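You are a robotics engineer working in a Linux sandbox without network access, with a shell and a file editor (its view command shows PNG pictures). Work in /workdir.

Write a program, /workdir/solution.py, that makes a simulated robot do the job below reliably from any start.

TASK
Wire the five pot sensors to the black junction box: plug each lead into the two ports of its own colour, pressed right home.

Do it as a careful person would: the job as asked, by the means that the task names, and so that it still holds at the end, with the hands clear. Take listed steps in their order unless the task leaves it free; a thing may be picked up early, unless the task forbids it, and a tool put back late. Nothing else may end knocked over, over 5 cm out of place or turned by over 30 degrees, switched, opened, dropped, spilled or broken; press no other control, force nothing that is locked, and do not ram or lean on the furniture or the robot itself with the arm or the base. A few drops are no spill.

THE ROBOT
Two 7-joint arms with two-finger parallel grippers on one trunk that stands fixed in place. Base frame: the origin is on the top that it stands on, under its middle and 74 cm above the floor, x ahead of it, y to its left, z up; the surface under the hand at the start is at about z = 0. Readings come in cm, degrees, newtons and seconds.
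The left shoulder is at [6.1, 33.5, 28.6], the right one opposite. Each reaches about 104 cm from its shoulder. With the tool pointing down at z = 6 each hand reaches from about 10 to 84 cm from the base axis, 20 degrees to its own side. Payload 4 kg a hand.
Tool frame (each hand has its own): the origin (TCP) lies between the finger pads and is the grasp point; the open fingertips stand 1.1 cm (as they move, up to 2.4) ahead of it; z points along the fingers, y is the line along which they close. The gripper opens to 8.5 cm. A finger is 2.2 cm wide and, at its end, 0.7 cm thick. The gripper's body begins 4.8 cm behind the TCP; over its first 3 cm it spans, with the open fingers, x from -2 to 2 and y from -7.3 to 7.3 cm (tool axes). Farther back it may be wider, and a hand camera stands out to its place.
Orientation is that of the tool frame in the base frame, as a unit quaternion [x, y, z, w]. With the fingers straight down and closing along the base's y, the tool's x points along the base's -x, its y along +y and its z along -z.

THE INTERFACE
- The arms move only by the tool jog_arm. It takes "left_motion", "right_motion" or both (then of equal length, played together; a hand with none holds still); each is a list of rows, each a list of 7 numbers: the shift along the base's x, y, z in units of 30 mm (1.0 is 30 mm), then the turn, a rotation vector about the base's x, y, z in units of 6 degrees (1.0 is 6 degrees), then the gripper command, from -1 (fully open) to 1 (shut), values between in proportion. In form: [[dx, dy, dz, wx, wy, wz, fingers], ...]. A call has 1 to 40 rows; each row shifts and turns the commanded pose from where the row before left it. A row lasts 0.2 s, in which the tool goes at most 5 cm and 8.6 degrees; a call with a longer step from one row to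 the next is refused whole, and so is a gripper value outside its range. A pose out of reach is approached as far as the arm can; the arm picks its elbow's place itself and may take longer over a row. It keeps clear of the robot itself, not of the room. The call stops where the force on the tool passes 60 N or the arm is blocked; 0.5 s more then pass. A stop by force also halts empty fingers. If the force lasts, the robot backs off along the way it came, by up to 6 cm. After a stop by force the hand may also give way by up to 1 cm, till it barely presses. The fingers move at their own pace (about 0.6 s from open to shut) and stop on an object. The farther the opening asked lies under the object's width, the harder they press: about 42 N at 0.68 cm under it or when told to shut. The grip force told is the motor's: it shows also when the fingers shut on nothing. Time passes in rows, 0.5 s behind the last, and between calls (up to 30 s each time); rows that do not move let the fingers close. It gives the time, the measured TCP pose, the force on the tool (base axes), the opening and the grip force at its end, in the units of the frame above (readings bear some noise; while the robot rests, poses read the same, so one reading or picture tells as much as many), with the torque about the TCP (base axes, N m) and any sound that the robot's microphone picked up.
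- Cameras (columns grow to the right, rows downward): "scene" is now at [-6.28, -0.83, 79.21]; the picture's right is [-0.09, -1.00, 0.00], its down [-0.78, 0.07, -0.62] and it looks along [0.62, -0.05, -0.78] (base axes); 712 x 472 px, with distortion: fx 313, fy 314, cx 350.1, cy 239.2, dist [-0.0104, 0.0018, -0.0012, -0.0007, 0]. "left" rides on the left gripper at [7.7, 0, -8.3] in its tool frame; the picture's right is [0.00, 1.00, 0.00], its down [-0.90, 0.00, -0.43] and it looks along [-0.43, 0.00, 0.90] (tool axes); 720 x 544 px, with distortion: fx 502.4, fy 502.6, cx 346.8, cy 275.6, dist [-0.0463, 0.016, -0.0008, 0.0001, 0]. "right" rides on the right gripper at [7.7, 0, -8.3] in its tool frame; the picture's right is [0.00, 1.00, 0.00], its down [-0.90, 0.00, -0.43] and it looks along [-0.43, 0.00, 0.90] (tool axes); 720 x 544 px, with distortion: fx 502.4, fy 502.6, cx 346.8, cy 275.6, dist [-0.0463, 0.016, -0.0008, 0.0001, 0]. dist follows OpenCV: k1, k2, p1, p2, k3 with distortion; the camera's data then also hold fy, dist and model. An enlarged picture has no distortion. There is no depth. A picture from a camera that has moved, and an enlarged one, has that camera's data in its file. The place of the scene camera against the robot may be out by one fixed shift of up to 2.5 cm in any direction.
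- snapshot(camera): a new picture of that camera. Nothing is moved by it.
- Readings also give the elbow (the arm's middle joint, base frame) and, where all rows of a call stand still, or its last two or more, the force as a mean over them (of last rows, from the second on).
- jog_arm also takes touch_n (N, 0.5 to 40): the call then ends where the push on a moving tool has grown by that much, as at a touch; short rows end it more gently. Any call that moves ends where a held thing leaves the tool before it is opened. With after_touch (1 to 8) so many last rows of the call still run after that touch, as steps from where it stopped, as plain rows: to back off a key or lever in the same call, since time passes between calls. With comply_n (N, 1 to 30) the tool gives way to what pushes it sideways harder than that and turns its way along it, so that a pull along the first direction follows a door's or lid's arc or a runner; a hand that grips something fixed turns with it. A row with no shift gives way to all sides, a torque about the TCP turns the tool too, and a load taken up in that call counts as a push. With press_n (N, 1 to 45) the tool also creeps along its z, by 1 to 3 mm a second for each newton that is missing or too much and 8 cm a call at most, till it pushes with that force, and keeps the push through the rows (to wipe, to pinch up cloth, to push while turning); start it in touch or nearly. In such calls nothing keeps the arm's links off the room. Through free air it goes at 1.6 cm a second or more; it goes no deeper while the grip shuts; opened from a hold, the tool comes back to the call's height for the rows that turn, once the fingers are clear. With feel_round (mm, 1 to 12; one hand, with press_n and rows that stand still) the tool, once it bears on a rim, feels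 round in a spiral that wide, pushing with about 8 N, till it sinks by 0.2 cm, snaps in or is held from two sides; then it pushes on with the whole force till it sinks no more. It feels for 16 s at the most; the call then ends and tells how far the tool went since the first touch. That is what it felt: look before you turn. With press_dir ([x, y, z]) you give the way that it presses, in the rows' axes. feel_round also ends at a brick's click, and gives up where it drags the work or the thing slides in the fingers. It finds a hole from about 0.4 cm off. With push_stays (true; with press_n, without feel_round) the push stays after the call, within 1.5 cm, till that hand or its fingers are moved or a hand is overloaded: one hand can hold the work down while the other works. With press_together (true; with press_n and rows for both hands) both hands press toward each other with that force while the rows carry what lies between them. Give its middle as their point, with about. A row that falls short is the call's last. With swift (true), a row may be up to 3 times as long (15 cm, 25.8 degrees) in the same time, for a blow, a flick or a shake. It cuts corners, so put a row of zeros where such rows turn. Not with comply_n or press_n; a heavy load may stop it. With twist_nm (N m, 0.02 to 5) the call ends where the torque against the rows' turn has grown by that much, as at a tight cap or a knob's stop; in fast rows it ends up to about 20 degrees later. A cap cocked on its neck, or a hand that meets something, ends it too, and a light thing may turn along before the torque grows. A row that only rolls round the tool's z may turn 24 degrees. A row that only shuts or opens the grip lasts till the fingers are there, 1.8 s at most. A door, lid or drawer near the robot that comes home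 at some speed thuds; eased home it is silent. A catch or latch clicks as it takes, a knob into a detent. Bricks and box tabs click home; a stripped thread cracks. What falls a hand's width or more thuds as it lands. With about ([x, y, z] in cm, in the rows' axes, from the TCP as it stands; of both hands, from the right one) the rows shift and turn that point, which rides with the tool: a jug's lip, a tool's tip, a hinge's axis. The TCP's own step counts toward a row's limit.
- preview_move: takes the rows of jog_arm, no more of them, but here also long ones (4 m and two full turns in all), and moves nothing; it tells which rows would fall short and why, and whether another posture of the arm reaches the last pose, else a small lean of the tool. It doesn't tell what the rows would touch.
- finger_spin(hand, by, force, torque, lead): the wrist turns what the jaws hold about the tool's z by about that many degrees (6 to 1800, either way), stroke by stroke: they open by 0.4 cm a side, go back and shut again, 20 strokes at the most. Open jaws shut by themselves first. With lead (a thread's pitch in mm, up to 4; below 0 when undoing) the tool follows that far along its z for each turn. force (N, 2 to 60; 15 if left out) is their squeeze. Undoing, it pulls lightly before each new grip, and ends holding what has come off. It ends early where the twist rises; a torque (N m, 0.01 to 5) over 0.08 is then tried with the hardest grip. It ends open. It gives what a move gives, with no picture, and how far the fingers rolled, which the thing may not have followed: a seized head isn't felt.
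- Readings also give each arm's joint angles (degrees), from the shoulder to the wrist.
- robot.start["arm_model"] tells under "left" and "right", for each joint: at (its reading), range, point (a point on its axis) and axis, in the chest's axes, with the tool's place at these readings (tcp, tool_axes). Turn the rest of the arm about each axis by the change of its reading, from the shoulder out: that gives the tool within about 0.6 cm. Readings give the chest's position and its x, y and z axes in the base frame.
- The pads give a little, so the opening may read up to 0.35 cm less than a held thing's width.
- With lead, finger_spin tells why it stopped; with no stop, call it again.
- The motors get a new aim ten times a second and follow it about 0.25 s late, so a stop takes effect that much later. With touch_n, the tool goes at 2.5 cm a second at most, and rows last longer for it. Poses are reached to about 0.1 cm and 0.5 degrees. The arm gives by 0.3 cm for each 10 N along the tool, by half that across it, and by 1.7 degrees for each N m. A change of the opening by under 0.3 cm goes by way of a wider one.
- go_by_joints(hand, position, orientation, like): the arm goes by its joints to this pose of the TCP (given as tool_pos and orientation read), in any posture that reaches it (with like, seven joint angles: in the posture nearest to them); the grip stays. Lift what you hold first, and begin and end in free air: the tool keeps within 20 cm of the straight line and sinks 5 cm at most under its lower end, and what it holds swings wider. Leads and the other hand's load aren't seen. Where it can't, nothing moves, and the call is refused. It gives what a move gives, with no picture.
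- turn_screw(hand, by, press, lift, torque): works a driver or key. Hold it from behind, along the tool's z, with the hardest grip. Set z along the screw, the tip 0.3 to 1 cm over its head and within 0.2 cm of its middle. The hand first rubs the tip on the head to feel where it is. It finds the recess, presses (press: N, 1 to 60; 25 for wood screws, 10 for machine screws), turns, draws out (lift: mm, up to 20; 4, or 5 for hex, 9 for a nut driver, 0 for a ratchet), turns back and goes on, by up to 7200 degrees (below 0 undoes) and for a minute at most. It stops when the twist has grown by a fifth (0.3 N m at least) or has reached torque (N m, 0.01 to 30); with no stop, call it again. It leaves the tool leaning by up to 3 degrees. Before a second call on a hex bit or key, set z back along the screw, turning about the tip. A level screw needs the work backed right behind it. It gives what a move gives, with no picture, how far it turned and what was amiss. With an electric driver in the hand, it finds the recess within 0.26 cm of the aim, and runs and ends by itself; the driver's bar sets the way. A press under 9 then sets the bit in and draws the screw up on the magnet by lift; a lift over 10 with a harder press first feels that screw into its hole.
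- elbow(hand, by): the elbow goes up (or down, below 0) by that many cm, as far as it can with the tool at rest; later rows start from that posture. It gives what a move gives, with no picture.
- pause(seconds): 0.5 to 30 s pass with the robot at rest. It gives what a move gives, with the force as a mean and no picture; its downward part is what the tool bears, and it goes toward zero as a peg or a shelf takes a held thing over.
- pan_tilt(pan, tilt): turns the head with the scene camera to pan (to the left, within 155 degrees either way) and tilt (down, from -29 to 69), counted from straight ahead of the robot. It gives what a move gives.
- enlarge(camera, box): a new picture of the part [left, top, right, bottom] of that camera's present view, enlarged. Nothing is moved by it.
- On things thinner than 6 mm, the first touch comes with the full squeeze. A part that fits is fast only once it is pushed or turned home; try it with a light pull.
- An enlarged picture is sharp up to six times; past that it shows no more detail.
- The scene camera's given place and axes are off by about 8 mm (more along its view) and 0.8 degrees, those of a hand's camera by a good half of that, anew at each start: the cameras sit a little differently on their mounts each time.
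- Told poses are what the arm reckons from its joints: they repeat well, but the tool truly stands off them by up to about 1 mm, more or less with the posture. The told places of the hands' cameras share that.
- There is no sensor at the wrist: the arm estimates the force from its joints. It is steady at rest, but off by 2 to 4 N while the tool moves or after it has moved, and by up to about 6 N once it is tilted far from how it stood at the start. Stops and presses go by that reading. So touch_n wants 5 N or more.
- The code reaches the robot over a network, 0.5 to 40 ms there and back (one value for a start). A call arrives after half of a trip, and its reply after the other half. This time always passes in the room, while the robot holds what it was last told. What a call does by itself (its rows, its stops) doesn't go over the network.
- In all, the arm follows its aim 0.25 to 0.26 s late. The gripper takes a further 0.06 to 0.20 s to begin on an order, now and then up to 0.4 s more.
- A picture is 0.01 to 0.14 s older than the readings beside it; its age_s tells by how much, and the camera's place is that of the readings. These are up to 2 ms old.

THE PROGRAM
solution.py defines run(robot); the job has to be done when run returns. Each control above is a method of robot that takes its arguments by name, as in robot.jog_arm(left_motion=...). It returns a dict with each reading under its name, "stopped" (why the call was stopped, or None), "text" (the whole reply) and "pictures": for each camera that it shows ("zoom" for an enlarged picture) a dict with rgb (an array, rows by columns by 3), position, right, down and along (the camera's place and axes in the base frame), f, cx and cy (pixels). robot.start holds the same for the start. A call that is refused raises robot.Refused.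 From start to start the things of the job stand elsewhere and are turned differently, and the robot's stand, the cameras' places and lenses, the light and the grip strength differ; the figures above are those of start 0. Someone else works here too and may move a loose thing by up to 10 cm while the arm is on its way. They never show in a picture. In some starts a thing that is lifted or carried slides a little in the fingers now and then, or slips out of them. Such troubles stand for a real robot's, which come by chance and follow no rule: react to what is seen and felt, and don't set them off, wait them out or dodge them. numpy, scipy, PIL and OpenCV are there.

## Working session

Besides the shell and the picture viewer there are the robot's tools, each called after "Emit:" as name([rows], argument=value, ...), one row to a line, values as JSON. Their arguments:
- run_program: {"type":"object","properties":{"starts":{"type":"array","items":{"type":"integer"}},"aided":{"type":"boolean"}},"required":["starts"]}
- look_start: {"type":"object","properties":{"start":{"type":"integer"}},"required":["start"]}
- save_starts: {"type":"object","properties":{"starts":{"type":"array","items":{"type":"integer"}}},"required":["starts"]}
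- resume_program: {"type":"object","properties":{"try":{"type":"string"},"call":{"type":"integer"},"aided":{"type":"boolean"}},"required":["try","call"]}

Start 0 reads:
time: 0.0
left_tool_pos: [44.36, 11.94, 28.51]
left_orientation: [0.0, 1.0, 0.0, 0.0]
left_wrist_force: [0.0, 0.0, 0.0]
left_torque: [0.0, 0.0, 0.0]
left_width: 8.5
left_finger_force: 0.1
left_joint angles: [7.2, 21.9, -30.9, 86.7, 11.5, 74.5, 140.6]
left_elbow: [21.4, 31.7, 67.7]
right_tool_pos: [47.27, -26.84, 29.38]
right_orientation: [0.0, 1.0, 0.0, 0.0]
right_wrist_force: [0.0, 0.0, 0.0]
right_torque: [0.0, 0.0, 0.0]
right_width: 8.5
right_finger_force: 0.0
right_joint angles: [-37.6, 37.2, -80.7, 88.7, 36.8, 85.3, 135.8]
right_elbow: [25.09, -49.12, 62.5]
chest position: [-0.0, 0.0, 28.58]
chest axes: [[1.0, 0.0, 0.0], [0.0, 1.0, 0.0], [0.0, 0.0, 1.0]]
head pan, tilt: [-4.9, 51.5]
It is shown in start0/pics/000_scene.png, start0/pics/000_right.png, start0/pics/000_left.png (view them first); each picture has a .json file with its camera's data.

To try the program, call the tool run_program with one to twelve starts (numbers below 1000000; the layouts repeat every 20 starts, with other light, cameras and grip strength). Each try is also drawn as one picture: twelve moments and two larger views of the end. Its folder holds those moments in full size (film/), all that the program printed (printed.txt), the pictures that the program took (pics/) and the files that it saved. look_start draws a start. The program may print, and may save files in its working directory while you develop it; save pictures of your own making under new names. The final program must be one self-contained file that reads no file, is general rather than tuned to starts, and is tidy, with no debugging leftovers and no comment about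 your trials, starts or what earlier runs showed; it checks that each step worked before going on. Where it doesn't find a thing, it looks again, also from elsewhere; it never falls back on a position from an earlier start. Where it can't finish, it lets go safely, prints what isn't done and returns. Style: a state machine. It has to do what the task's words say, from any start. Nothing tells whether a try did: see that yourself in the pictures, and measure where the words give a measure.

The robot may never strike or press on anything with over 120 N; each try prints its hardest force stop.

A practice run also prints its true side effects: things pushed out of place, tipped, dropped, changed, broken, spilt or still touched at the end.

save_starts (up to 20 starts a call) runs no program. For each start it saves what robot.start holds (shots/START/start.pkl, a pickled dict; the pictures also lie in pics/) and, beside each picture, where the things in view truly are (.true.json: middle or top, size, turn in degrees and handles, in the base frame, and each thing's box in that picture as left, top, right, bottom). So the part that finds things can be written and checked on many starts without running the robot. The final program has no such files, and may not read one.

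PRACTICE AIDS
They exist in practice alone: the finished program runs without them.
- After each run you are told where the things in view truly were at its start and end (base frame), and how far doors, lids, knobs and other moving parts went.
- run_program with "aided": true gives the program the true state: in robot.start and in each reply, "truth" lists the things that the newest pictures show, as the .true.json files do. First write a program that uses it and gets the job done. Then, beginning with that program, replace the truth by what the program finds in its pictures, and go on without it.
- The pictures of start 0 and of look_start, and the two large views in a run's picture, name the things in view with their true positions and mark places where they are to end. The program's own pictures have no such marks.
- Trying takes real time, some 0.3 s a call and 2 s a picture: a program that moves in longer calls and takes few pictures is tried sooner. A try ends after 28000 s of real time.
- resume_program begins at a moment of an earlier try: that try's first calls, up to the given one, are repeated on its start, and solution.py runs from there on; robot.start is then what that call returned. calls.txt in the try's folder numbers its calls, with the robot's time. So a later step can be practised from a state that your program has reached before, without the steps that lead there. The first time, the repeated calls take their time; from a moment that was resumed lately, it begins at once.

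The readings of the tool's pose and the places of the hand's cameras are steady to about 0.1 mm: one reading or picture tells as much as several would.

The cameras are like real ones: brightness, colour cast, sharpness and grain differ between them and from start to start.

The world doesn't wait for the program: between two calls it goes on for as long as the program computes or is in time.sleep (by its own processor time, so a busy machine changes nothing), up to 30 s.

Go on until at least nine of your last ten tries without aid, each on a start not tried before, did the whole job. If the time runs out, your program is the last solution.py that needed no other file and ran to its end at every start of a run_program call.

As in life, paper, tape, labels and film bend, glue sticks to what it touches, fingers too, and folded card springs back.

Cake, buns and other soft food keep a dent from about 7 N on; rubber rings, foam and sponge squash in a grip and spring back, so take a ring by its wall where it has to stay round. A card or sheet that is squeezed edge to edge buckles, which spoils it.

```bash
cd /workdir; ls -laR . | head -50; cat start0/pics/*.json; nproc; free -g; python3 -V; pip list 2>/dev/null
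```

```text
.:
total 16
drwxr-xr-x  4 agent agent 4096 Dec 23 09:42 .
drwxr-xr-x 22 root  root  4096 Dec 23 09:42 ..
drwxr-xr-x  2 agent agent 4096 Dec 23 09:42 pics
drwxr-xr-x  3 agent agent 4096 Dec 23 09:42 start0

./pics:
total 8
drwxr-xr-x 2 agent agent 4096 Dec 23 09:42 .
drwxr-xr-x 4 agent agent 4096 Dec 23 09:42 ..

./start0:
total 12
drwxr-xr-x 3 agent agent 4096 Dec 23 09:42 .
drwxr-xr-x 4 agent agent 4096 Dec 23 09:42 ..
drwxr-xr-x 2 agent agent 4096 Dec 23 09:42 pics

./start0/pics:
total 1400
drwxr-xr-x 2 agent agent   4096 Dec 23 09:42 .
drwxr-xr-x 3 agent agent   4096 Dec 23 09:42 ..
-rw-r--r-- 1 agent agent    266 Jan  1  1970 000_left.json
-rw-r--r-- 1 agent agent 446501 Jan  1  1970 000_left.png
-rw-r--r-- 1 agent agent    271 Jan  1  1970 000_right.json
-rw-r--r-- 1 agent agent 509487 Jan  1  1970 000_right.png
-rw-r--r-- 1 agent agent    276 Jan  1  1970 000_scene.json
-rw-r--r-- 1 agent agent 449474 Jan  1  1970 000_scene.png
{"position": [36.56, 11.91, 36.79], "right": [0.001, 1.0, -0.0], "down": [0.9036, -0.0008, 0.4284], "along": [0.4284, -0.0005, -0.9036], "f": 502.4, "cx": 346.8, "cy": 275.6, "fy": 502.6, "dist": [-0.0463, 0.016, -0.0008, 0.0001, 0], "model": "radial", "age_s": 0.1}{"position": [39.62, -26.83, 37.71], "right": [0.0011, 1.0, 0.0006], "down": [0.9029, -0.0013, 0.4299], "along": [0.4299, 0.0001, -0.9029], "f": 502.4, "cx": 346.8, "cy": 275.6, "fy": 502.6, "dist": [-0.0463, 0.016, -0.0008, 0.0001, 0], "model": "radial", "age_s": 0.099}{"position": [-6.28, -0.83, 79.21], "right": [-0.0859, -0.9963, 0.0], "down": [-0.7803, 0.0672, -0.6218], "along": [0.6195, -0.0534, -0.7831], "f": 313.0, "cx": 350.1, "cy": 239.2, "fy": 314.0, "dist": [-0.0104, 0.0018, -0.0012, -0.0007, 0], "model": "radial", "age_s": 0.092}2
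               total        used        free      shared  buff/cache   available
Mem:               3           0           3           0           0           3
Swap:              0           0           0
Python 3.13.15
```

View /workdir/start0/pics/000_scene.png

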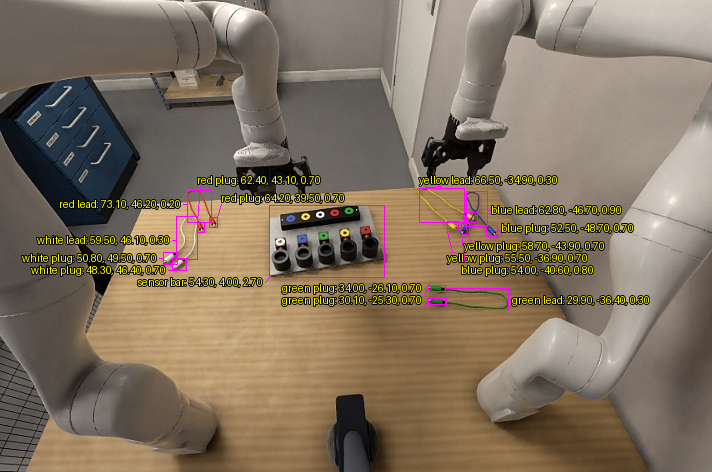

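View /workdir/start0/pics/000_right.png

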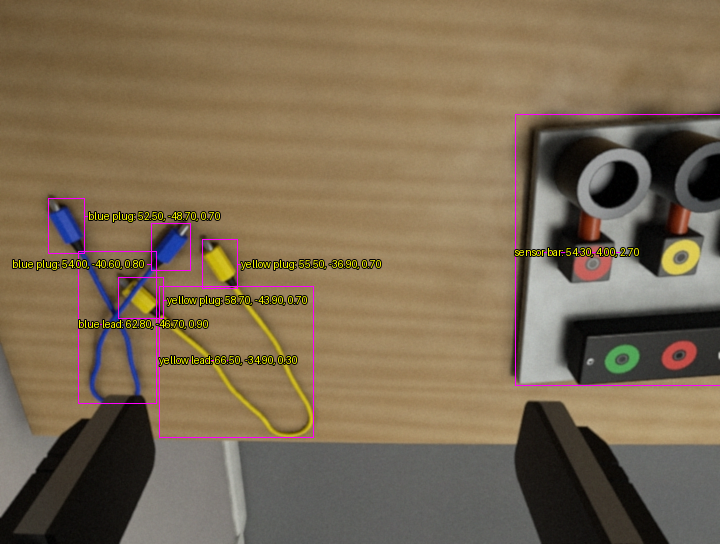

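View /workdir/start0/pics/000_left.png

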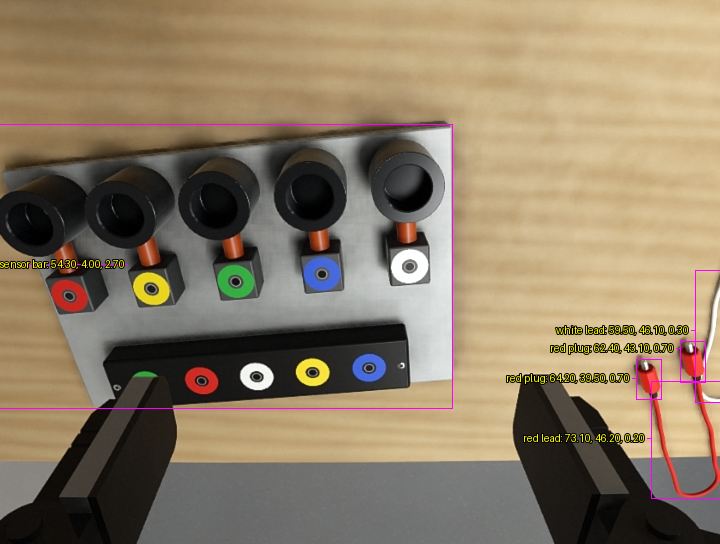

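Emit:
save_starts(starts=[0,1,2,3,4,5,6,7,8,9,10,11,12,13,14,15,16,17,18,19])

```text
shots/0: start.pkl, pics/000_scene.true.json, pics/000_right.true.json, pics/000_left.true.json
shots/1: start.pkl, pics/000_scene.true.json, pics/000_right.true.json, pics/000_left.true.json
shots/2: start.pkl, pics/000_scene.true.json, pics/000_right.true.json, pics/000_left.true.json
shots/3: start.pkl, pics/000_scene.true.json, pics/000_right.true.json, pics/000_left.true.json
shots/4: start.pkl, pics/000_scene.true.json, pics/000_right.true.json, pics/000_left.true.json
shots/5: start.pkl, pics/000_scene.true.json, pics/000_right.true.json, pics/000_left.true.json
shots/6: start.pkl, pics/000_scene.true.json, pics/000_right.true.json, pics/000_left.true.json
shots/7: start.pkl, pics/000_scene.true.json, pics/000_right.true.json, pics/000_left.true.json
shots/8: start.pkl, pics/000_scene.true.json, pics/000_right.true.json, pics/000_left.true.json
shots/9: start.pkl, pics/000_scene.true.json, pics/000_right.true.json, pics/000_left.true.json
shots/10: start.pkl, pics/000_scene.true.json, pics/000_right.true.json, pics/000_left.true.json
shots/11: start.pkl, pics/000_scene.true.json, pics/000_right.true.json, pics/000_left.true.json
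shots/12: start.pkl, pics/000_scene.true.json, pics/000_right.true.json, pics/000_left.true.json
shots/13: start.pkl, pics/000_scene.true.json, pics/000_right.true.json, pics/000_left.true.json
shots/14: start.pkl, pics/000_scene.true.json, pics/000_right.true.json, pics/000_left.true.json
shots/15: start.pkl, pics/000_scene.true.json, pics/000_right.true.json, pics/000_left.true.json
shots/16: start.pkl, pics/000_scene.true.json, pics/000_right.true.json, pics/000_left.true.json
shots/17: start.pkl, pics/000_scene.true.json, pics/000_right.true.json, pics/000_left.true.json
shots/18: start.pkl, pics/000_scene.true.json, pics/000_right.true.json, pics/000_left.true.json
shots/19: start.pkl, pics/000_scene.true.json, pics/000_right.true.json, pics/000_left.true.json
```

```bash
cd /workdir; ls -R shots/0; cat shots/0/pics/000_scene.true.json; python3 -c "
import pickle
d=pickle.load(open('shots/0/start.pkl','rb'))
for k,v in d.items():
    if k=='pictures':
        for c,p in v.items(): print(c,{a:(b if a!='rgb' else b.shape) for a,b in p.items()})
    else: print(k,repr(v))
import numpy,scipy,cv2,PIL
print(numpy.__version__,scipy.__version__,cv2.__version__,PIL.__version__)
"; python3 -c "import matplotlib"; python3 -c "import mujoco";python3 -c "import skimage"; python3 -c "import sklearn"
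```

```text
shots/0:
pics
start.pkl

shots/0/pics:
000_left.json
000_left.png
000_left.true.json
000_right.json
000_right.png
000_right.true.json
000_scene.json
000_scene.png
000_scene.true.json
{"time_s": 0.0, "things": [{"name": "red lead", "centre": [73.1, 46.2, 0.2], "corners": [[79.4, 50.9, -0.1], [64.3, 44.0, 0.7], [66.1, 40.4, 0.7], [80.7, 48.7, -0.1]], "top_z": 0.7, "box": [187, 190, 211, 222]}, {"name": "red plug", "centre": [64.2, 39.5, 0.7], "size": [1.4, 1.4, 4.6], "yaw": 117.0, "tilt": 90, "foot_top_z": [0.0, 1.4], "box": [209, 217, 217, 227]}, {"name": "red plug", "centre": [62.4, 43.1, 0.7], "size": [1.4, 1.4, 4.6], "yaw": 117.0, "tilt": 90, "foot_top_z": [0.0, 1.4], "box": [197, 222, 204, 232]}, {"name": "yellow lead", "centre": [66.5, -34.9, 0.3], "corners": [[72.1, -30.0, 0.2], [57.4, -36.0, 0.7], [60.3, -42.5, 0.7], [73.7, -32.7, 0.2]], "top_z": 0.7, "box": [419, 188, 464, 222]}, {"name": "yellow plug", "centre": [58.7, -43.9, 0.7], "size": [1.4, 1.4, 4.6], "yaw": 129.0, "tilt": 90, "foot_top_z": [0.0, 1.4], "box": [464, 212, 477, 222]}, {"name": "yellow plug", "centre": [55.5, -36.9, 0.7], "size": [1.4, 1.4, 4.6], "yaw": 117.0, "tilt": 90, "foot_top_z": [0.0, 1.4], "box": [447, 221, 458, 231]}, {"name": "green lead", "centre": [29.9, -36.4, 0.3], "corners": [[29.7, -27.3, 0.7], [27.1, -43.2, 0.2], [30.5, -43.7, 0.2], [33.6, -28.1, 0.7]], "top_z": 0.7, "box": [445, 288, 508, 309]}, {"name": "green plug", "centre": [30.1, -25.3, 0.7], "size": [1.4, 1.4, 4.6], "yaw": -10.0, "tilt": 90, "foot_top_z": [0.0, 1.4], "box": [428, 298, 446, 304]}, {"name": "green plug", "centre": [34.0, -26.1, 0.7], "size": [1.4, 1.4, 4.6], "yaw": -10.0, "tilt": 90, "foot_top_z": [0.0, 1.4], "box": [428, 285, 445, 291]}, {"name": "blue lead", "centre": [62.8, -46.7, 0.9], "corners":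 [[55.5, -41.9, 1.0], [54.4, -48.1, 0.7], [69.8, -49.8, 0.3], [69.8, -46.5, 0.2]], "top_z": 1.7, "box": [466, 191, 487, 226]}, {"name": "blue plug", "centre": [52.5, -48.7, 0.7], "size": [1.4, 1.4, 4.6], "yaw": -57.0, "tilt": 90, "foot_top_z": [0.0, 1.4], "box": [486, 225, 497, 236]}, {"name": "blue plug", "centre": [54.0, -40.6, 0.8], "size": [1.4, 1.4, 4.6], "yaw": 139.0, "tilt": 84, "foot_top_z": [-0.1, 1.8], "box": [461, 223, 469, 234]}, {"name": "white lead", "centre": [59.5, 46.1, 0.3], "corners": [[66.8, 48.6, 0.2], [52.4, 48.3, 0.7], [50.0, 45.1, 0.7], [66.8, 45.7, 0.2]], "top_z": 0.7, "box": [176, 216, 197, 259]}, {"name": "white plug", "centre": [48.3, 46.4, 0.7], "size": [1.4, 1.4, 4.6], "yaw": 55.0, "tilt": 90, "foot_top_z": [0.0, 1.4], "box": [172, 258, 186, 270]}, {"name": "white plug", "centre": [50.8, 49.5, 0.7], "size": [1.4, 1.4, 4.6], "yaw": 53.0, "tilt": 90, "foot_top_z": [0.0, 1.4], "box": [163, 252, 177, 264]}, {"name": "sensor bar", "centre": [54.3, 4.0, 2.7], "size": [33.0, 22.0, 5.4], "yaw": 95.0, "tilt": 0, "foot_top_z": [0.0, 5.4], "box": [269, 205, 384, 277]}]}stopped None
text 'time: 0.0\nleft_tool_pos: [44.36, 11.94, 28.51]\nleft_orientation: [0.0, 1.0, 0.0, 0.0]\nleft_wrist_force: [0.0, 0.0, 0.0]\nleft_torque: [0.0, 0.0, 0.0]\nleft_width: 8.5\nleft_finger_force: 0.1\nleft_joint angles: [7.2, 21.9, -30.9, 86.7, 11.5, 74.5, 140.6]\nleft_elbow: [21.4, 31.7, 67.7]\nright_tool_pos: [47.27, -26.84, 29.38]\nright_orientation: [0.0, 1.0, 0.0, 0.0]\nright_wrist_force: [0.0, 0.0, 0.0]\nright_torque: [0.0, 0.0, 0.0]\nright_width: 8.5\nright_finger_force: 0.0\nright_joint angles: [-37.6, 37.2, -80.7, 88.7, 36.8, 85.3, 135.8]\nright_elbow: [25.09, -49.12, 62.5]\nchest position: [-0.0, 0.0, 28.58]\nchest axes: [[1.0, 0.0, 0.0], [0.0, 1.0, 0.0], [0.0, 0.0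, 1.0]]\nhead pan, tilt: [-4.9, 51.5]'
time 0.0
left_tool_pos [44.36, 11.94, 28.51]
left_orientation [0.0, 1.0, 0.0, 0.0]
left_wrist_force [0.0, 0.0, 0.0]
left_torque [0.0, 0.0, 0.0]
left_width 8.5
left_finger_force 0.1
left_joint angles [7.2, 21.9, -30.9, 86.7, 11.5, 74.5, 140.6]
left_elbow [21.4, 31.7, 67.7]
right_tool_pos [47.27, -26.84, 29.38]
right_orientation [0.0, 1.0, 0.0, 0.0]
right_wrist_force [0.0, 0.0, 0.0]
right_torque [0.0, 0.0, 0.0]
right_width 8.5
right_finger_force 0.0
right_joint angles [-37.6, 37.2, -80.7, 88.7, 36.8, 85.3, 135.8]
right_elbow [25.09, -49.12, 62.5]
chest position [-0.0, 0.0, 28.58]
chest axes [[1.0, 0.0, 0.0], [0.0, 1.0, 0.0], [0.0, 0.0, 1.0]]
head pan, tilt [-4.9, 51.5]
scene {'position': array([-6.28, -0.83, 79.21]), 'right': array([-0.0859, -0.9963,  0.    ]), 'down': array([-0.7803,  0.0672, -0.6218]), 'along': array([ 0.6195, -0.0534, -0.7831]), 'f': 313.0, 'cx': 350.1, 'cy': 239.2, 'fy': 314.0, 'dist': array([-0.0104,  0.0018, -0.0012, -0.0007,  0.    ]), 'model': 'radial', 'age_s': 0.092, 'rgb': (472, 712, 3)}
right {'position': array([ 39.62, -26.83,  37.71]), 'right': array([1.1e-03, 1.0e+00, 6.0e-04]), 'down': array([ 0.9029, -0.0013,  0.4299]), 'along': array([ 4.299e-01,  1.000e-04, -9.029e-01]), 'f': 502.4, 'cx': 346.8, 'cy': 275.6, 'fy': 502.6, 'dist': array([-0.0463,  0.016 , -0.0008,  0.0001,  0.    ]), 'model': 'radial', 'age_s': 0.099, 'rgb': (544, 720, 3)}
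left {'position': array([36.56, 11.91, 36.79]), 'right': array([ 0.001,  1.   , -0.   ]), 'down': array([ 9.036e-01, -8.000e-04,  4.284e-01]), 'along': array([ 4.284e-01, -5.000e-04, -9.036e-01]), 'f': 502.4, 'cx': 346.8, 'cy': 275.6, 'fy': 502.6, 'dist': array([-0.0463,  0.016 , -0.0008,  0.0001,  0.    ]), 'model': 'radial', 'age_s': 0.1, 'rgb': (544, 720, 3)}
arm_model {'left': {'at': [7.21, 21.94, -30.92, 86.74, 11.46, 74.53, 140.65], 'range': [[-175.0, 175.0], [-126.0, 126.0], [-175.0, 175.0], [2.0, 145.0], [-175.0, 175.0], [-117.0, 117.0], [-175.0, 175.0]], 'point': [[6.0, 33.0, -12.83], [6.07, 33.53, 0.0], [13.94, 33.18, 19.52], [21.37, 31.69, 39.16], [36.53, 18.44, 33.71], [44.4, 11.95, 30.88], [44.38, 11.93, 14.13]], 'axis': [[0.0, 0.0, -1.0], [0.1256, 0.9921, 0.0], [0.3706, -0.0469, 0.9276], [0.5806, 0.7912, -0.192], [0.7448, -0.6114, -0.2672], [0.6344, 0.773, -0.0005], [-0.0006, -0.0001, -1.0]], 'slides': [False, False, False, False, False, False, False], 'tcp': [44.37, 11.93, -0.07], 'tool_axes': [[-1.0, 0.0004, 0.0006], [0.0004, 1.0, -0.0001], [-0.0006, -0.0001, -1.0]]}, 'right': {'at': [-37.62, 37.21, -80.65, 88.71, 36.8, 85.35, 135.84], 'range': [[-175.0, 175.0], [-126.0, 126.0], [-175.0, 175.0], [2.0, 145.0], [-175.0, 175.0], [-117.0, 117.0], [-175.0, 175.0]], 'point': [[6.0, -33.0, -12.83], [5.67, -33.43, 0.0], [15.36, -41.7, 16.76], [25.1, -49.08, 33.89], [39.68, -34.22, 32.6], [47.25, -26.86, 31.75], [47.25, -26.84, 15.0]], 'axis': [[0.0, 0.0, 1.0], [0.6105, 0.7921, 0.0], [-0.479, 0.3692, -0.7964], [-0.5232, 0.6084, 0.5967], [-0.7154, -0.6941, 0.0803], [-0.6963, 0.7177, -0.0004], [-0.0009, -0.0002, 1.0]], 'slides': [False, False, False, False, False, False, False], 'tcp': [47.26, -26.84, 0.8], 'tool_axes': [[-1.0, 0.0005, -0.0009], [0.0005, 1.0, 0.0002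], [0.0009, 0.0002, -1.0]]}}
2.3.5 1.16.1 4.12.0 12.3.0Traceback (most recent call last):
  File "<string>", line 1, in <module>
    import matplotlib
ModuleNotFoundError: No module named 'matplotlib'
Traceback (most recent call last):
  File "<string>", line 1, in <module>
    import skimage
ModuleNotFoundError: No module named 'skimage'
Traceback (most recent call last):
  File "<string>", line 1, in <module>
    import sklearn
ModuleNotFoundError: No module named 'sklearn'
```

```bash
cd /workdir; mkdir -p dev view; cat > dev/montage.py <<'E'
import pickle,cv2,numpy as np
for g in range(4):
    ims=[]
    for s in range(g*5,g*5+5):
        d=pickle.load(open(f'shots/{s}/start.pkl','rb'))
        row=[]
        for c in ('scene','left','right'):
            im=d['pictures'][c]['rgb'][:,:,::-1].copy()
            im=cv2.resize(im,(int(im.shape[1]*360/im.shape[0]),360),interpolation=cv2.INTER_AREA)
            row.append(im)
        r=np.hstack(row); cv2.putText(r,str(s),(5,25),0,1,(0,255,255),2)
        ims.append(r)
    w=max(i.shape[1] for i in ims)
    ims=[np.pad(i,((0,0),(0,w-i.shape[1]),(0,0))) for i in ims]
    cv2.imwrite(f'view/m{g}.png',np.vstack(ims))
E
python3 dev/montage.py; python3 - <<'E'
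import json,pickle
for s in range(20):
    t=json.load(open(f'/workdir/shots/{s}/pics/000_scene.true.json'))['things']
    d=pickle.load(open(f'/workdir/shots/{s}/start.pkl','rb'))
    print(s,d['left_tool_pos'],d['right_tool_pos'],d['head pan, tilt'],d['chest position'], d['pictures']['scene']['position'],d['pictures']['scene']['f'],d['pictures']['left']['f'],d['pictures']['right']['f'])
    for x in t:
        if 'lead' not in x['name']: print('    ',x['name'],x['centre'],x['size'],x['yaw'],x['tilt'])
E
```

```text
0 [44.36, 11.94, 28.51] [47.27, -26.84, 29.38] [-4.9, 51.5] [-0.0, 0.0, 28.58] [-6.28 -0.83 79.21] 313.0 502.4 502.4
     red plug [64.2, 39.5, 0.7] [1.4, 1.4, 4.6] 117.0 90
     red plug [62.4, 43.1, 0.7] [1.4, 1.4, 4.6] 117.0 90
     yellow plug [58.7, -43.9, 0.7] [1.4, 1.4, 4.6] 129.0 90
     yellow plug [55.5, -36.9, 0.7] [1.4, 1.4, 4.6] 117.0 90
     green plug [30.1, -25.3, 0.7] [1.4, 1.4, 4.6] -10.0 90
     green plug [34.0, -26.1, 0.7] [1.4, 1.4, 4.6] -10.0 90
     blue plug [52.5, -48.7, 0.7] [1.4, 1.4, 4.6] -57.0 90
     blue plug [54.0, -40.6, 0.8] [1.4, 1.4, 4.6] 139.0 84
     white plug [48.3, 46.4, 0.7] [1.4, 1.4, 4.6] 55.0 90
     white plug [50.8, 49.5, 0.7] [1.4, 1.4, 4.6] 53.0 90
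     sensor bar [54.3, 4.0, 2.7] [33.0, 22.0, 5.4] 95.0 0
1 [54.24, 2.57, 33.12] [45.66, -29.55, 34.76] [-17.9, 47.6] [-0.03, -0.01, 28.57] [-6.18 -3.17 79.91] 299.2 502.4 502.4
     red plug [57.8, 28.3, 0.7] [1.4, 1.4, 4.6] 126.0 90
     red plug [55.6, 31.6, 0.7] [1.4, 1.4, 4.6] 126.0 90
     yellow plug [61.0, -40.0, 0.7] [1.4, 1.4, 4.6] 118.0 90
     yellow plug [58.9, -36.6, 0.7] [1.4, 1.4, 4.6] 120.0 90
     green plug [36.7, -49.2, 0.7] [1.4, 1.4, 4.6] -15.0 90
     green plug [40.5, -50.3, 0.7] [1.4, 1.4, 4.6] -15.0 90
     blue plug [48.2, -59.2, 0.7] [1.4, 1.4, 4.6] 123.0 90
     blue plug [46.2, -55.8, 0.7] [1.4, 1.4, 4.6] 123.0 90
     white plug [38.1, 34.8, 0.7] [1.4, 1.4, 4.6] 108.0 90
     white plug [36.9, 38.6, 0.7] [1.4, 1.4, 4.6] 108.0 90
     sensor bar [50.5, -4.9, 2.7] [33.0, 22.0, 5.4] 72.0 0
2 [40.69, 21.43, 34.01] [50.17, -20.86, 27.73] [6.7, 52.3] [-0.01, -0.0, 28.57] [-6.42  1.12 79.07] 307.5 502.4 502.4
     red plug [62.5, 52.4, 0.7] [1.4, 1.4, 4.6] 91.0 90
     red plug [62.3, 56.4, 0.7] [1.4, 1.4, 4.6] 92.0 90
     yellow plug [62.9, -29.0, 0.7] [1.4, 1.4, 4.6] 64.0 90
     yellow plug [64.9, -25.5, 0.7] [1.4, 1.4, 4.6] 59.0 90
     green plug [39.5, -19.4, 0.7] [1.4, 1.4, 4.6] 36.0 90
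     green plug [42.8, -17.2, 0.7] [1.4, 1.4, 4.6] 36.0 90
     blue plug [59.0, -41.6, 0.7] [1.4, 1.4, 4.6] 65.0 90
     blue plug [60.8, -38.0, 0.7] [1.4, 1.4, 4.6] 65.0 90
     white plug [60.3, 61.9, 0.7] [1.4, 1.4, 4.6] 103.0 90
     white plug [59.6, 65.8, 0.7] [1.4, 1.4, 4.6] 103.0 90
     sensor bar [53.0, 17.0, 2.7] [33.0, 22.0, 5.4] 105.0 0
3 [42.23, 18.25, 34.1] [49.26, -22.99, 30.32] [-1.7, 53.3] [-0.01, -0.0, 28.58] [-6.5  -0.28 78.91] 328.2 502.4 502.4
     red plug [37.8, 34.8, 0.7] [1.4, 1.4, 4.6] 87.0 90
     red plug [38.1, 38.8, 0.7] [1.4, 1.4, 4.6] 88.0 90
     yellow plug [52.8, -37.3, 0.7] [1.4, 1.4, 4.6] 122.0 90
     yellow plug [50.8, -33.9, 0.7] [1.4, 1.4, 4.6] 125.0 90
     green plug [50.9, -25.7, 0.7] [1.4, 1.4, 4.6] -29.0 90
     green plug [54.3, -27.7, 0.7] [1.4, 1.4, 4.6] -28.0 90
     blue plug [53.2, -51.4, 0.7] [1.4, 1.4, 4.6] 76.0 90
     blue plug [54.3, -47.5, 0.7] [1.4, 1.4, 4.6] 76.0 90
     white plug [47.3, 43.9, 0.7] [1.4, 1.4, 4.6] 63.0 90
     white plug [49.2, 47.4, 0.7] [1.4, 1.4, 4.6] 63.0 90
     sensor bar [52.7, 5.2, 2.7] [33.0, 22.0, 5.4] 82.0 0
4 [43.45, 15.05, 28.75] [44.07, -13.08, 31.24] [8.1, 55.1] [0.01, 0.01, 28.59] [-6.85  1.3  78.62] 315.0 502.4 502.4
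     red plug [38.0, 41.3, 0.7] [1.4, 1.4, 4.6] 88.0 90
     red plug [38.2, 45.3, 0.7] [1.4, 1.4, 4.6] 88.0 90
     yellow plug [56.3, -33.7, 0.7] [1.4, 1.4, 4.6] 102.0 90
     yellow plug [55.6, -29.8, 0.7] [1.4, 1.4, 4.6] 102.0 90
     green plug [39.4, -20.4, 0.7] [1.4, 1.4, 4.6] -10.0 90
     green plug [43.3, -21.2, 0.7] [1.4, 1.4, 4.6] -10.0 90
     blue plug [60.0, -48.0, 0.7] [1.4, 1.4, 4.6] 74.0 90
     blue plug [61.2, -44.2, 0.7] [1.4, 1.4, 4.6] 74.0 90
     white plug [41.9, 57.9, 0.7] [1.4, 1.4, 4.6] 107.0 90
     white plug [40.9, 61.8, 0.7] [1.4, 1.4, 4.6] 107.0 90
     sensor bar [52.5, 12.8, 2.7] [33.0, 22.0, 5.4] 91.0 0
5 [43.2, 15.66, 35.62] [48.0, -25.57, 31.19] [6.8, 52.8] [0.02, -0.01, 28.56] [-6.49  1.13 79.  ] 361.9 502.4 502.4
     red plug [63.2, 44.0, 0.7] [1.4, 1.4, 4.6] 99.0 90
     red plug [62.5, 47.9, 0.7] [1.4, 1.4, 4.6] 100.0 90
     yellow plug [56.7, -33.4, 0.7] [1.4, 1.4, 4.6] 127.0 90
     yellow plug [54.4, -30.2, 0.7] [1.4, 1.4, 4.6] 127.0 90
     green plug [33.2, -18.5, 0.7] [1.4, 1.4, 4.6] 9.0 90
     green plug [37.2, -18.1, 0.7] [1.4, 1.4, 4.6] 8.0 90
     blue plug [53.3, -46.2, 0.7] [1.4, 1.4, 4.6] 72.0 90
     blue plug [54.7, -42.5, 0.7] [1.4, 1.4, 4.6] 72.0 90
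     white plug [44.9, 62.9, 0.7] [1.4, 1.4, 4.6] 84.0 90
     white plug [45.4, 66.9, 0.7] [1.4, 1.4, 4.6] 83.0 90
     sensor bar [50.2, 10.1, 2.7] [33.0, 22.0, 5.4] 99.0 0
6 [45.51, 6.59, 26.22] [53.79, -28.37, 25.75] [-3.4, 51.4] [0.0, 0.01, 28.59] [-6.23 -0.59 79.24] 313.4 502.4 502.4
     red plug [64.3, 29.1, 0.7] [1.4, 1.4, 4.6] 103.0 90
     red plug [63.2, 33.0, 0.7] [1.4, 1.4, 4.6] 104.0 90
     yellow plug [54.4, -42.6, 0.7] [1.4, 1.4, 4.6] 15.0 90
     yellow plug [56.7, -39.4, 0.7] [1.4, 1.4, 4.6] 58.0 90
     green plug [35.3, -27.5, 0.7] [1.4, 1.4, 4.6] 5.0 90
     green plug [39.2, -27.3, 0.7] [1.4, 1.4, 4.6] 5.0 90
     blue plug [50.1, -55.9, 0.7] [1.4, 1.4, 4.6] 97.0 90
     blue plug [49.8, -51.9, 0.7] [1.4, 1.4, 4.6] 97.0 90
     white plug [44.9, 47.1, 0.7] [1.4, 1.4, 4.6] 84.0 90
     white plug [45.4, 51.0, 0.7] [1.4, 1.4, 4.6] 84.0 90
     sensor bar [53.4, -0.9, 2.7] [33.0, 22.0, 5.4] 95.0 0
7 [49.41, 22.53, 24.78] [48.37, -24.81, 28.06] [-0.3, 51.4] [0.02, 0.0, 28.57] [-6.210e+00 -5.000e-02  7.924e+01] 284.7 502.4 502.4
     red plug [43.9, 41.4, 0.7] [1.4, 1.4, 4.6] 130.0 90
     red plug [41.4, 44.6, 0.7] [1.4, 1.4, 4.6] 132.0 90
     yellow plug [55.8, -32.4, 0.7] [1.4, 1.4, 4.6] 100.0 90
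     yellow plug [55.2, -28.5, 0.7] [1.4, 1.4, 4.6] 101.0 90
     green plug [39.8, -33.7, 0.7] [1.4, 1.4, 4.6] -8.0 90
     green plug [43.8, -34.3, 0.7] [1.4, 1.4, 4.6] -8.0 90
     blue plug [55.5, -40.2, 0.7] [1.4, 1.4, 4.6] 87.0 90
     blue plug [55.9, -36.2, 0.7] [1.4, 1.4, 4.6] 87.0 90
     white plug [47.7, 52.2, 0.7] [1.4, 1.4, 4.6] 125.0 90
     white plug [45.9, 55.6, 0.7] [1.4, 1.4, 4.6] 120.0 90
     sensor bar [53.1, 10.0, 2.7] [33.0, 22.0, 5.4] 97.0 0
8 [41.76, 19.24, 32.4] [50.27, -20.62, 28.24] [8.2, 57.2] [-0.02, 0.0, 28.58] [-7.2   1.27 78.28] 363.1 502.4 502.4
     red plug [63.8, 52.1, 0.7] [1.4, 1.4, 4.6] 131.0 90
     red plug [61.2, 55.2, 0.7] [1.4, 1.4, 4.6] 131.0 90
     yellow plug [60.1, -25.1, 0.7] [1.4, 1.4, 4.6] 127.0 90
     yellow plug [57.8, -21.8, 0.7] [1.4, 1.4, 4.6] 127.0 90
     green plug [27.7, -17.8, 0.7] [1.4, 1.4, 4.6] 21.0 90
     green plug [31.4, -16.5, 0.7] [1.4, 1.4, 4.6] 21.0 90
     blue plug [48.9, -42.4, 0.7] [1.4, 1.4, 4.6] 81.0 90
     blue plug [49.6, -38.5, 0.7] [1.4, 1.4, 4.6] 81.0 90
     white plug [46.9, 58.2, 0.7] [1.4, 1.4, 4.6] 92.0 90
     white plug [46.9, 62.2, 0.7] [1.4, 1.4, 4.6] 92.0 90
     sensor bar [50.4, 13.8, 2.7] [33.0, 22.0, 5.4] 113.0 0
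9 [43.17, 15.78, 28.66] [47.2, -26.87, 34.09] [-4.2, 43.6] [-0.02, 0.01, 28.59] [-5.23 -0.8  80.63] 278.3 502.4 502.4
     red plug [58.7, 41.0, 0.7] [1.4, 1.4, 4.6] 124.0 90
     red plug [56.6, 44.4, 0.7] [1.4, 1.4, 4.6] 125.0 90
     yellow plug [46.1, -38.4, 0.7] [1.4, 1.4, 4.6] 108.0 90
     yellow plug [44.9, -34.5, 0.7] [1.4, 1.4, 4.6] 109.0 90
     green plug [35.2, -36.7, 0.7] [1.4, 1.4, 4.6] 4.0 90
     green plug [39.2, -36.6, 0.7] [1.4, 1.4, 4.6] 3.0 90
     blue plug [51.8, -50.8, 0.7] [1.4, 1.4, 4.6] 105.0 90
     blue plug [50.9, -46.9, 0.7] [1.4, 1.4, 4.6] 105.0 90
     white plug [35.4, 43.0, 0.7] [1.4, 1.4, 4.6] 95.0 90
     white plug [35.2, 47.0, 0.7] [1.4, 1.4, 4.6] 95.0 90
     sensor bar [50.1, 2.5, 2.7] [33.0, 22.0, 5.4] 74.0 0
10 [43.04, 16.18, 29.89] [42.94, -16.41, 27.68] [2.0, 55.1] [0.01, 0.0, 28.59] [-6.78  0.32 78.61] 312.4 502.4 502.4
     red plug [62.7, 44.9, 0.7] [1.4, 1.4, 4.6] 121.0 90
     red plug [60.8, 48.4, 0.7] [1.4, 1.4, 4.6] 121.0 90
     yellow plug [51.7, -36.9, 0.7] [1.4, 1.4, 4.6] 73.0 90
     yellow plug [52.6, -34.1, 0.7] [1.4, 1.4, 4.6] 68.0 90
     green plug [26.9, -29.2, 0.7] [1.4, 1.4, 4.6] -3.0 90
     green plug [30.8, -29.6, 0.7] [1.4, 1.4, 4.6] -3.0 90
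     blue plug [59.2, -46.3, 0.7] [1.4, 1.4, 4.6] 42.0 89
     blue plug [56.8, -43.2, 0.7] [1.4, 1.4, 4.6] 41.0 89
     white plug [40.2, 59.7, 0.7] [1.4, 1.4, 4.6] 102.0 90
     white plug [39.5, 63.6, 0.7] [1.4, 1.4, 4.6] 102.0 90
     sensor bar [51.2, 11.3, 2.7] [33.0, 22.0, 5.4] 98.0 0
11 [36.59, 9.0, 35.14] [41.59, -35.05, 33.37] [-7.2, 48.7] [-0.0, 0.01, 28.59] [-5.92 -1.28 79.71] 332.1 502.4 502.4
     red plug [44.6, 39.0, 0.7] [1.4, 1.4, 4.6] 107.0 90
     red plug [42.4, 42.4, 0.7] [1.4, 1.4, 4.6] 126.0 90
     yellow plug [54.8, -42.3, 0.7] [1.4, 1.4, 4.6] 102.0 90
     yellow plug [54.1, -38.3, 0.7] [1.4, 1.4, 4.6] 103.0 90
     green plug [27.1, -44.1, 0.7] [1.4, 1.4, 4.6] 16.0 90
     green plug [31.0, -43.2, 0.7] [1.4, 1.4, 4.6] 16.0 90
     blue plug [64.4, -63.3, 0.7] [1.4, 1.4, 4.6] 72.0 90
     blue plug [64.9, -59.3, 0.7] [1.4, 1.4, 4.6] 75.0 90
     white plug [40.8, 33.2, 0.7] [1.4, 1.4, 4.6] 127.0 90
     white plug [38.5, 36.5, 0.7] [1.4, 1.4, 4.6] 127.0 90
     sensor bar [50.5, -2.6, 2.7] [33.0, 22.0, 5.4] 66.0 0
12 [44.76, 10.23, 31.04] [36.67, -27.74, 34.19] [-2.0, 51.1] [-0.01, -0.02, 28.6] [-6.18 -0.34 79.29] 306.5 502.4 502.4
     red plug [40.7, 30.3, 0.7] [1.4, 1.4, 4.6] 120.0 90
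     red plug [38.7, 33.3, 0.7] [1.4, 1.4, 4.6] 128.0 90
     yellow plug [61.7, -50.4, 0.7] [1.4, 1.4, 4.6] 87.0 90
     yellow plug [62.0, -46.4, 0.7] [1.4, 1.4, 4.6] 86.0 90
     green plug [35.1, -37.1, 0.7] [1.4, 1.4, 4.6] -2.0 90
     green plug [39.1, -37.3, 0.7] [1.4, 1.4, 4.6] -2.0 90
     blue plug [55.1, -55.1, 0.7] [1.4, 1.4, 4.6] 99.0 90
     blue plug [54.6, -51.1, 0.7] [1.4, 1.4, 4.6] 100.0 90
     white plug [38.4, 46.9, 0.7] [1.4, 1.4, 4.6] 48.0 90
     white plug [40.8, 50.0, 0.7] [1.4, 1.4, 4.6] 51.0 90
     sensor bar [49.8, -3.2, 2.7] [33.0, 22.0, 5.4] 86.0 0
13 [43.81, 14.02, 30.38] [52.82, -35.99, 29.78] [-1.0, 51.3] [-0.01, -0.0, 28.59] [-6.2  -0.17 79.25] 376.2 502.4 502.4
     red plug [58.0, 39.8, 0.7] [1.4, 1.4, 4.6] 117.0 90
     red plug [56.4, 43.4, 0.7] [1.4, 1.4, 4.6] 117.0 90
     yellow plug [58.5, -44.9, 0.7] [1.4, 1.4, 4.6] 117.0 90
     yellow plug [56.8, -41.3, 0.7] [1.4, 1.4, 4.6] 117.0 90
     green plug [42.6, -41.9, 0.7] [1.4, 1.4, 4.6] 6.0 90
     green plug [46.6, -41.6, 0.7] [1.4, 1.4, 4.6] 7.0 90
     blue plug [48.6, -55.7, 0.7] [1.4, 1.4, 4.6] 72.0 90
     blue plug [50.0, -52.0, 0.7] [1.4, 1.4, 4.6] 72.0 90
     white plug [38.5, 49.5, 0.7] [1.4, 1.4, 4.6] 91.0 90
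     white plug [38.6, 53.5, 0.7] [1.4, 1.4, 4.6] 91.0 90
     sensor bar [53.3, 0.5, 2.7] [33.0, 22.0, 5.4] 77.0 0
14 [40.19, 22.38, 35.67] [44.48, -11.77, 28.09] [7.3, 54.0] [-0.0, 0.01, 28.58] [-6.68  1.19 78.79] 293.0 502.4 502.4
     red plug [42.3, 57.8, 0.7] [1.4, 1.4, 4.6] 78.0 90
     red plug [43.3, 61.7, 0.7] [1.4, 1.4, 4.6] 78.0 90
     yellow plug [63.4, -32.8, 0.7] [1.4, 1.4, 4.6] 51.0 90
     yellow plug [64.5, -30.6, 0.7] [1.4, 1.4, 4.6] -21.0 89
     green plug [39.4, -19.0, 0.7] [1.4, 1.4, 4.6] -7.0 90
     green plug [43.4, -19.6, 0.7] [1.4, 1.4, 4.6] -7.0 90
     blue plug [62.9, -43.1, 0.7] [1.4, 1.4, 4.6] 123.0 90
     blue plug [60.5, -39.5, 0.7] [1.4, 1.4, 4.6] 123.0 90
     white plug [61.6, 62.6, 0.7] [1.4, 1.4, 4.6] 109.0 90
     white plug [60.5, 66.4, 0.7] [1.4, 1.4, 4.6] 109.0 90
     sensor bar [49.9, 13.1, 2.7] [33.0, 22.0, 5.4] 103.0 0
15 [42.32, 17.99, 30.52] [45.93, -29.11, 28.04] [-4.6, 56.5] [0.03, -0.0, 28.57] [-7.02 -0.72 78.39] 329.2 502.4 502.4
     red plug [58.9, 37.8, 0.7] [1.4, 1.4, 4.6] 126.0 90
     red plug [58.0, 42.2, 0.7] [1.4, 1.4, 4.6] 38.0 88
     yellow plug [57.9, -43.2, 0.7] [1.4, 1.4, 4.6] -84.0 90
     yellow plug [58.9, -38.7, 0.7] [1.4, 1.4, 4.6] -103.0 90
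     green plug [29.7, -35.0, 0.7] [1.4, 1.4, 4.6] -15.0 90
     green plug [33.5, -36.1, 0.7] [1.4, 1.4, 4.6] -15.0 90
     blue plug [48.6, -41.4, 0.7] [1.4, 1.4, 4.6] 71.0 90
     blue plug [50.6, -38.0, 0.7] [1.4, 1.4, 4.6] 70.0 90
     white plug [48.2, 53.0, 0.7] [1.4, 1.4, 4.6] 63.0 90
     white plug [49.8, 55.8, 0.7] [1.4, 1.4, 4.6] 48.0 90
     sensor bar [55.0, 3.7, 2.7] [33.0, 22.0, 5.4] 91.0 0
16 [54.13, 4.82, 30.66] [47.58, -36.02, 26.75] [-11.4, 50.4] [0.0, 0.01, 28.58] [-6.27 -1.96 79.41] 347.1 502.4 502.4
     red plug [60.1, 23.3, 0.7] [1.4, 1.4, 4.6] 130.0 90
     red plug [57.7, 26.4, 0.7] [1.4, 1.4, 4.6] 130.0 90
     yellow plug [62.6, -50.9, 0.7] [1.4, 1.4, 4.6] 109.0 90
     yellow plug [61.4, -47.1, 0.7] [1.4, 1.4, 4.6] 110.0 90
     green plug [31.1, -39.5, 0.7] [1.4, 1.4, 4.6] -15.0 90
     green plug [34.9, -40.7, 0.7] [1.4, 1.4, 4.6] -15.0 90
     blue plug [60.5, -62.2, 0.7] [1.4, 1.4, 4.6] 96.0 90
     blue plug [60.2, -58.2, 0.7] [1.4, 1.4, 4.6] 97.0 90
     white plug [46.3, 38.3, 0.7] [1.4, 1.4, 4.6] 106.0 90
     white plug [45.3, 42.2, 0.7] [1.4, 1.4, 4.6] 106.0 90
     sensor bar [51.3, -3.7, 2.7] [33.0, 22.0, 5.4] 88.0 0
17 [43.07, 16.16, 34.62] [54.23, -35.22, 25.97] [-1.6, 51.9] [0.0, -0.0, 28.58] [-6.29 -0.27 79.15] 302.2 502.4 502.4
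     red plug [45.7, 33.7, 0.7] [1.4, 1.4, 4.6] 85.0 90
     red plug [46.1, 37.6, 0.7] [1.4, 1.4, 4.6] 85.0 90
     yellow plug [55.9, -38.7, 0.7] [1.4, 1.4, 4.6] 99.0 90
     yellow plug [55.5, -34.7, 0.7] [1.4, 1.4, 4.6] 99.0 90
     green plug [38.3, -28.4, 0.7] [1.4, 1.4, 4.6] -15.0 90
     green plug [42.1, -29.6, 0.7] [1.4, 1.4, 4.6] -15.0 90
     blue plug [51.7, -54.0, 0.7] [1.4, 1.4, 4.6] 81.0 90
     blue plug [52.5, -50.1, 0.7] [1.4, 1.4, 4.6] 81.0 90
     white plug [43.1, 53.7, 0.7] [1.4, 1.4, 4.6] 62.0 90
     white plug [45.1, 57.2, 0.7] [1.4, 1.4, 4.6] 62.0 90
     sensor bar [50.2, 3.4, 2.7] [33.0, 22.0, 5.4] 88.0 0
18 [47.82, 25.78, 24.87] [43.01, -16.28, 24.92] [15.6, 54.9] [0.0, 0.01, 28.56] [-7.08  2.49 78.65] 327.7 502.4 502.4
     red plug [63.1, 55.0, 0.7] [1.4, 1.4, 4.6] 128.0 90
     red plug [60.8, 58.2, 0.7] [1.4, 1.4, 4.6] 128.0 90
     yellow plug [57.1, -23.3, 0.7] [1.4, 1.4, 4.6] 84.0 90
     yellow plug [57.6, -19.3, 0.7] [1.4, 1.4, 4.6] 84.0 90
     green plug [28.0, -10.5, 0.7] [1.4, 1.4, 4.6] -29.0 90
     green plug [31.4, -12.5, 0.7] [1.4, 1.4, 4.6] -29.0 90
     blue plug [62.0, -42.0, 0.7] [1.4, 1.4, 4.6] 125.0 90
     blue plug [59.8, -38.7, 0.7] [1.4, 1.4, 4.6] 125.0 90
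     white plug [39.7, 61.8, 0.7] [1.4, 1.4, 4.6] 110.0 90
     white plug [38.5, 65.6, 0.7] [1.4, 1.4, 4.6] 110.0 90
     sensor bar [51.5, 14.2, 2.7] [33.0, 22.0, 5.4] 111.0 0
19 [42.19, 18.37, 31.2] [44.6, -11.22, 27.92] [9.2, 56.2] [-0.01, -0.0, 28.57] [-7.06  1.44 78.44] 367.7 502.4 502.4
     red plug [64.4, 47.0, 0.7] [1.4, 1.4, 4.6] 96.0 90
     red plug [63.6, 51.0, 0.7] [1.4, 1.4, 4.6] 97.0 90
     yellow plug [49.9, -21.8, 0.7] [1.4, 1.4, 4.6] 116.0 90
     yellow plug [48.3, -18.1, 0.7] [1.4, 1.4, 4.6] 116.0 90
     green plug [35.2, -16.5, 0.7] [1.4, 1.4, 4.6] -20.0 90
     green plug [38.9, -18.0, 0.7] [1.4, 1.4, 4.6] -20.0 90
     blue plug [54.3, -43.4, 0.7] [1.4, 1.4, 4.6] 86.0 90
     blue plug [54.7, -39.4, 0.7] [1.4, 1.4, 4.6] 86.0 90
     white plug [50.0, 63.6, 0.7] [1.4, 1.4, 4.6] 105.0 90
     white plug [49.0, 67.5, 0.7] [1.4, 1.4, 4.6] 105.0 90
     sensor bar [50.9, 17.1, 2.7] [33.0, 22.0, 5.4] 113.0 0
```

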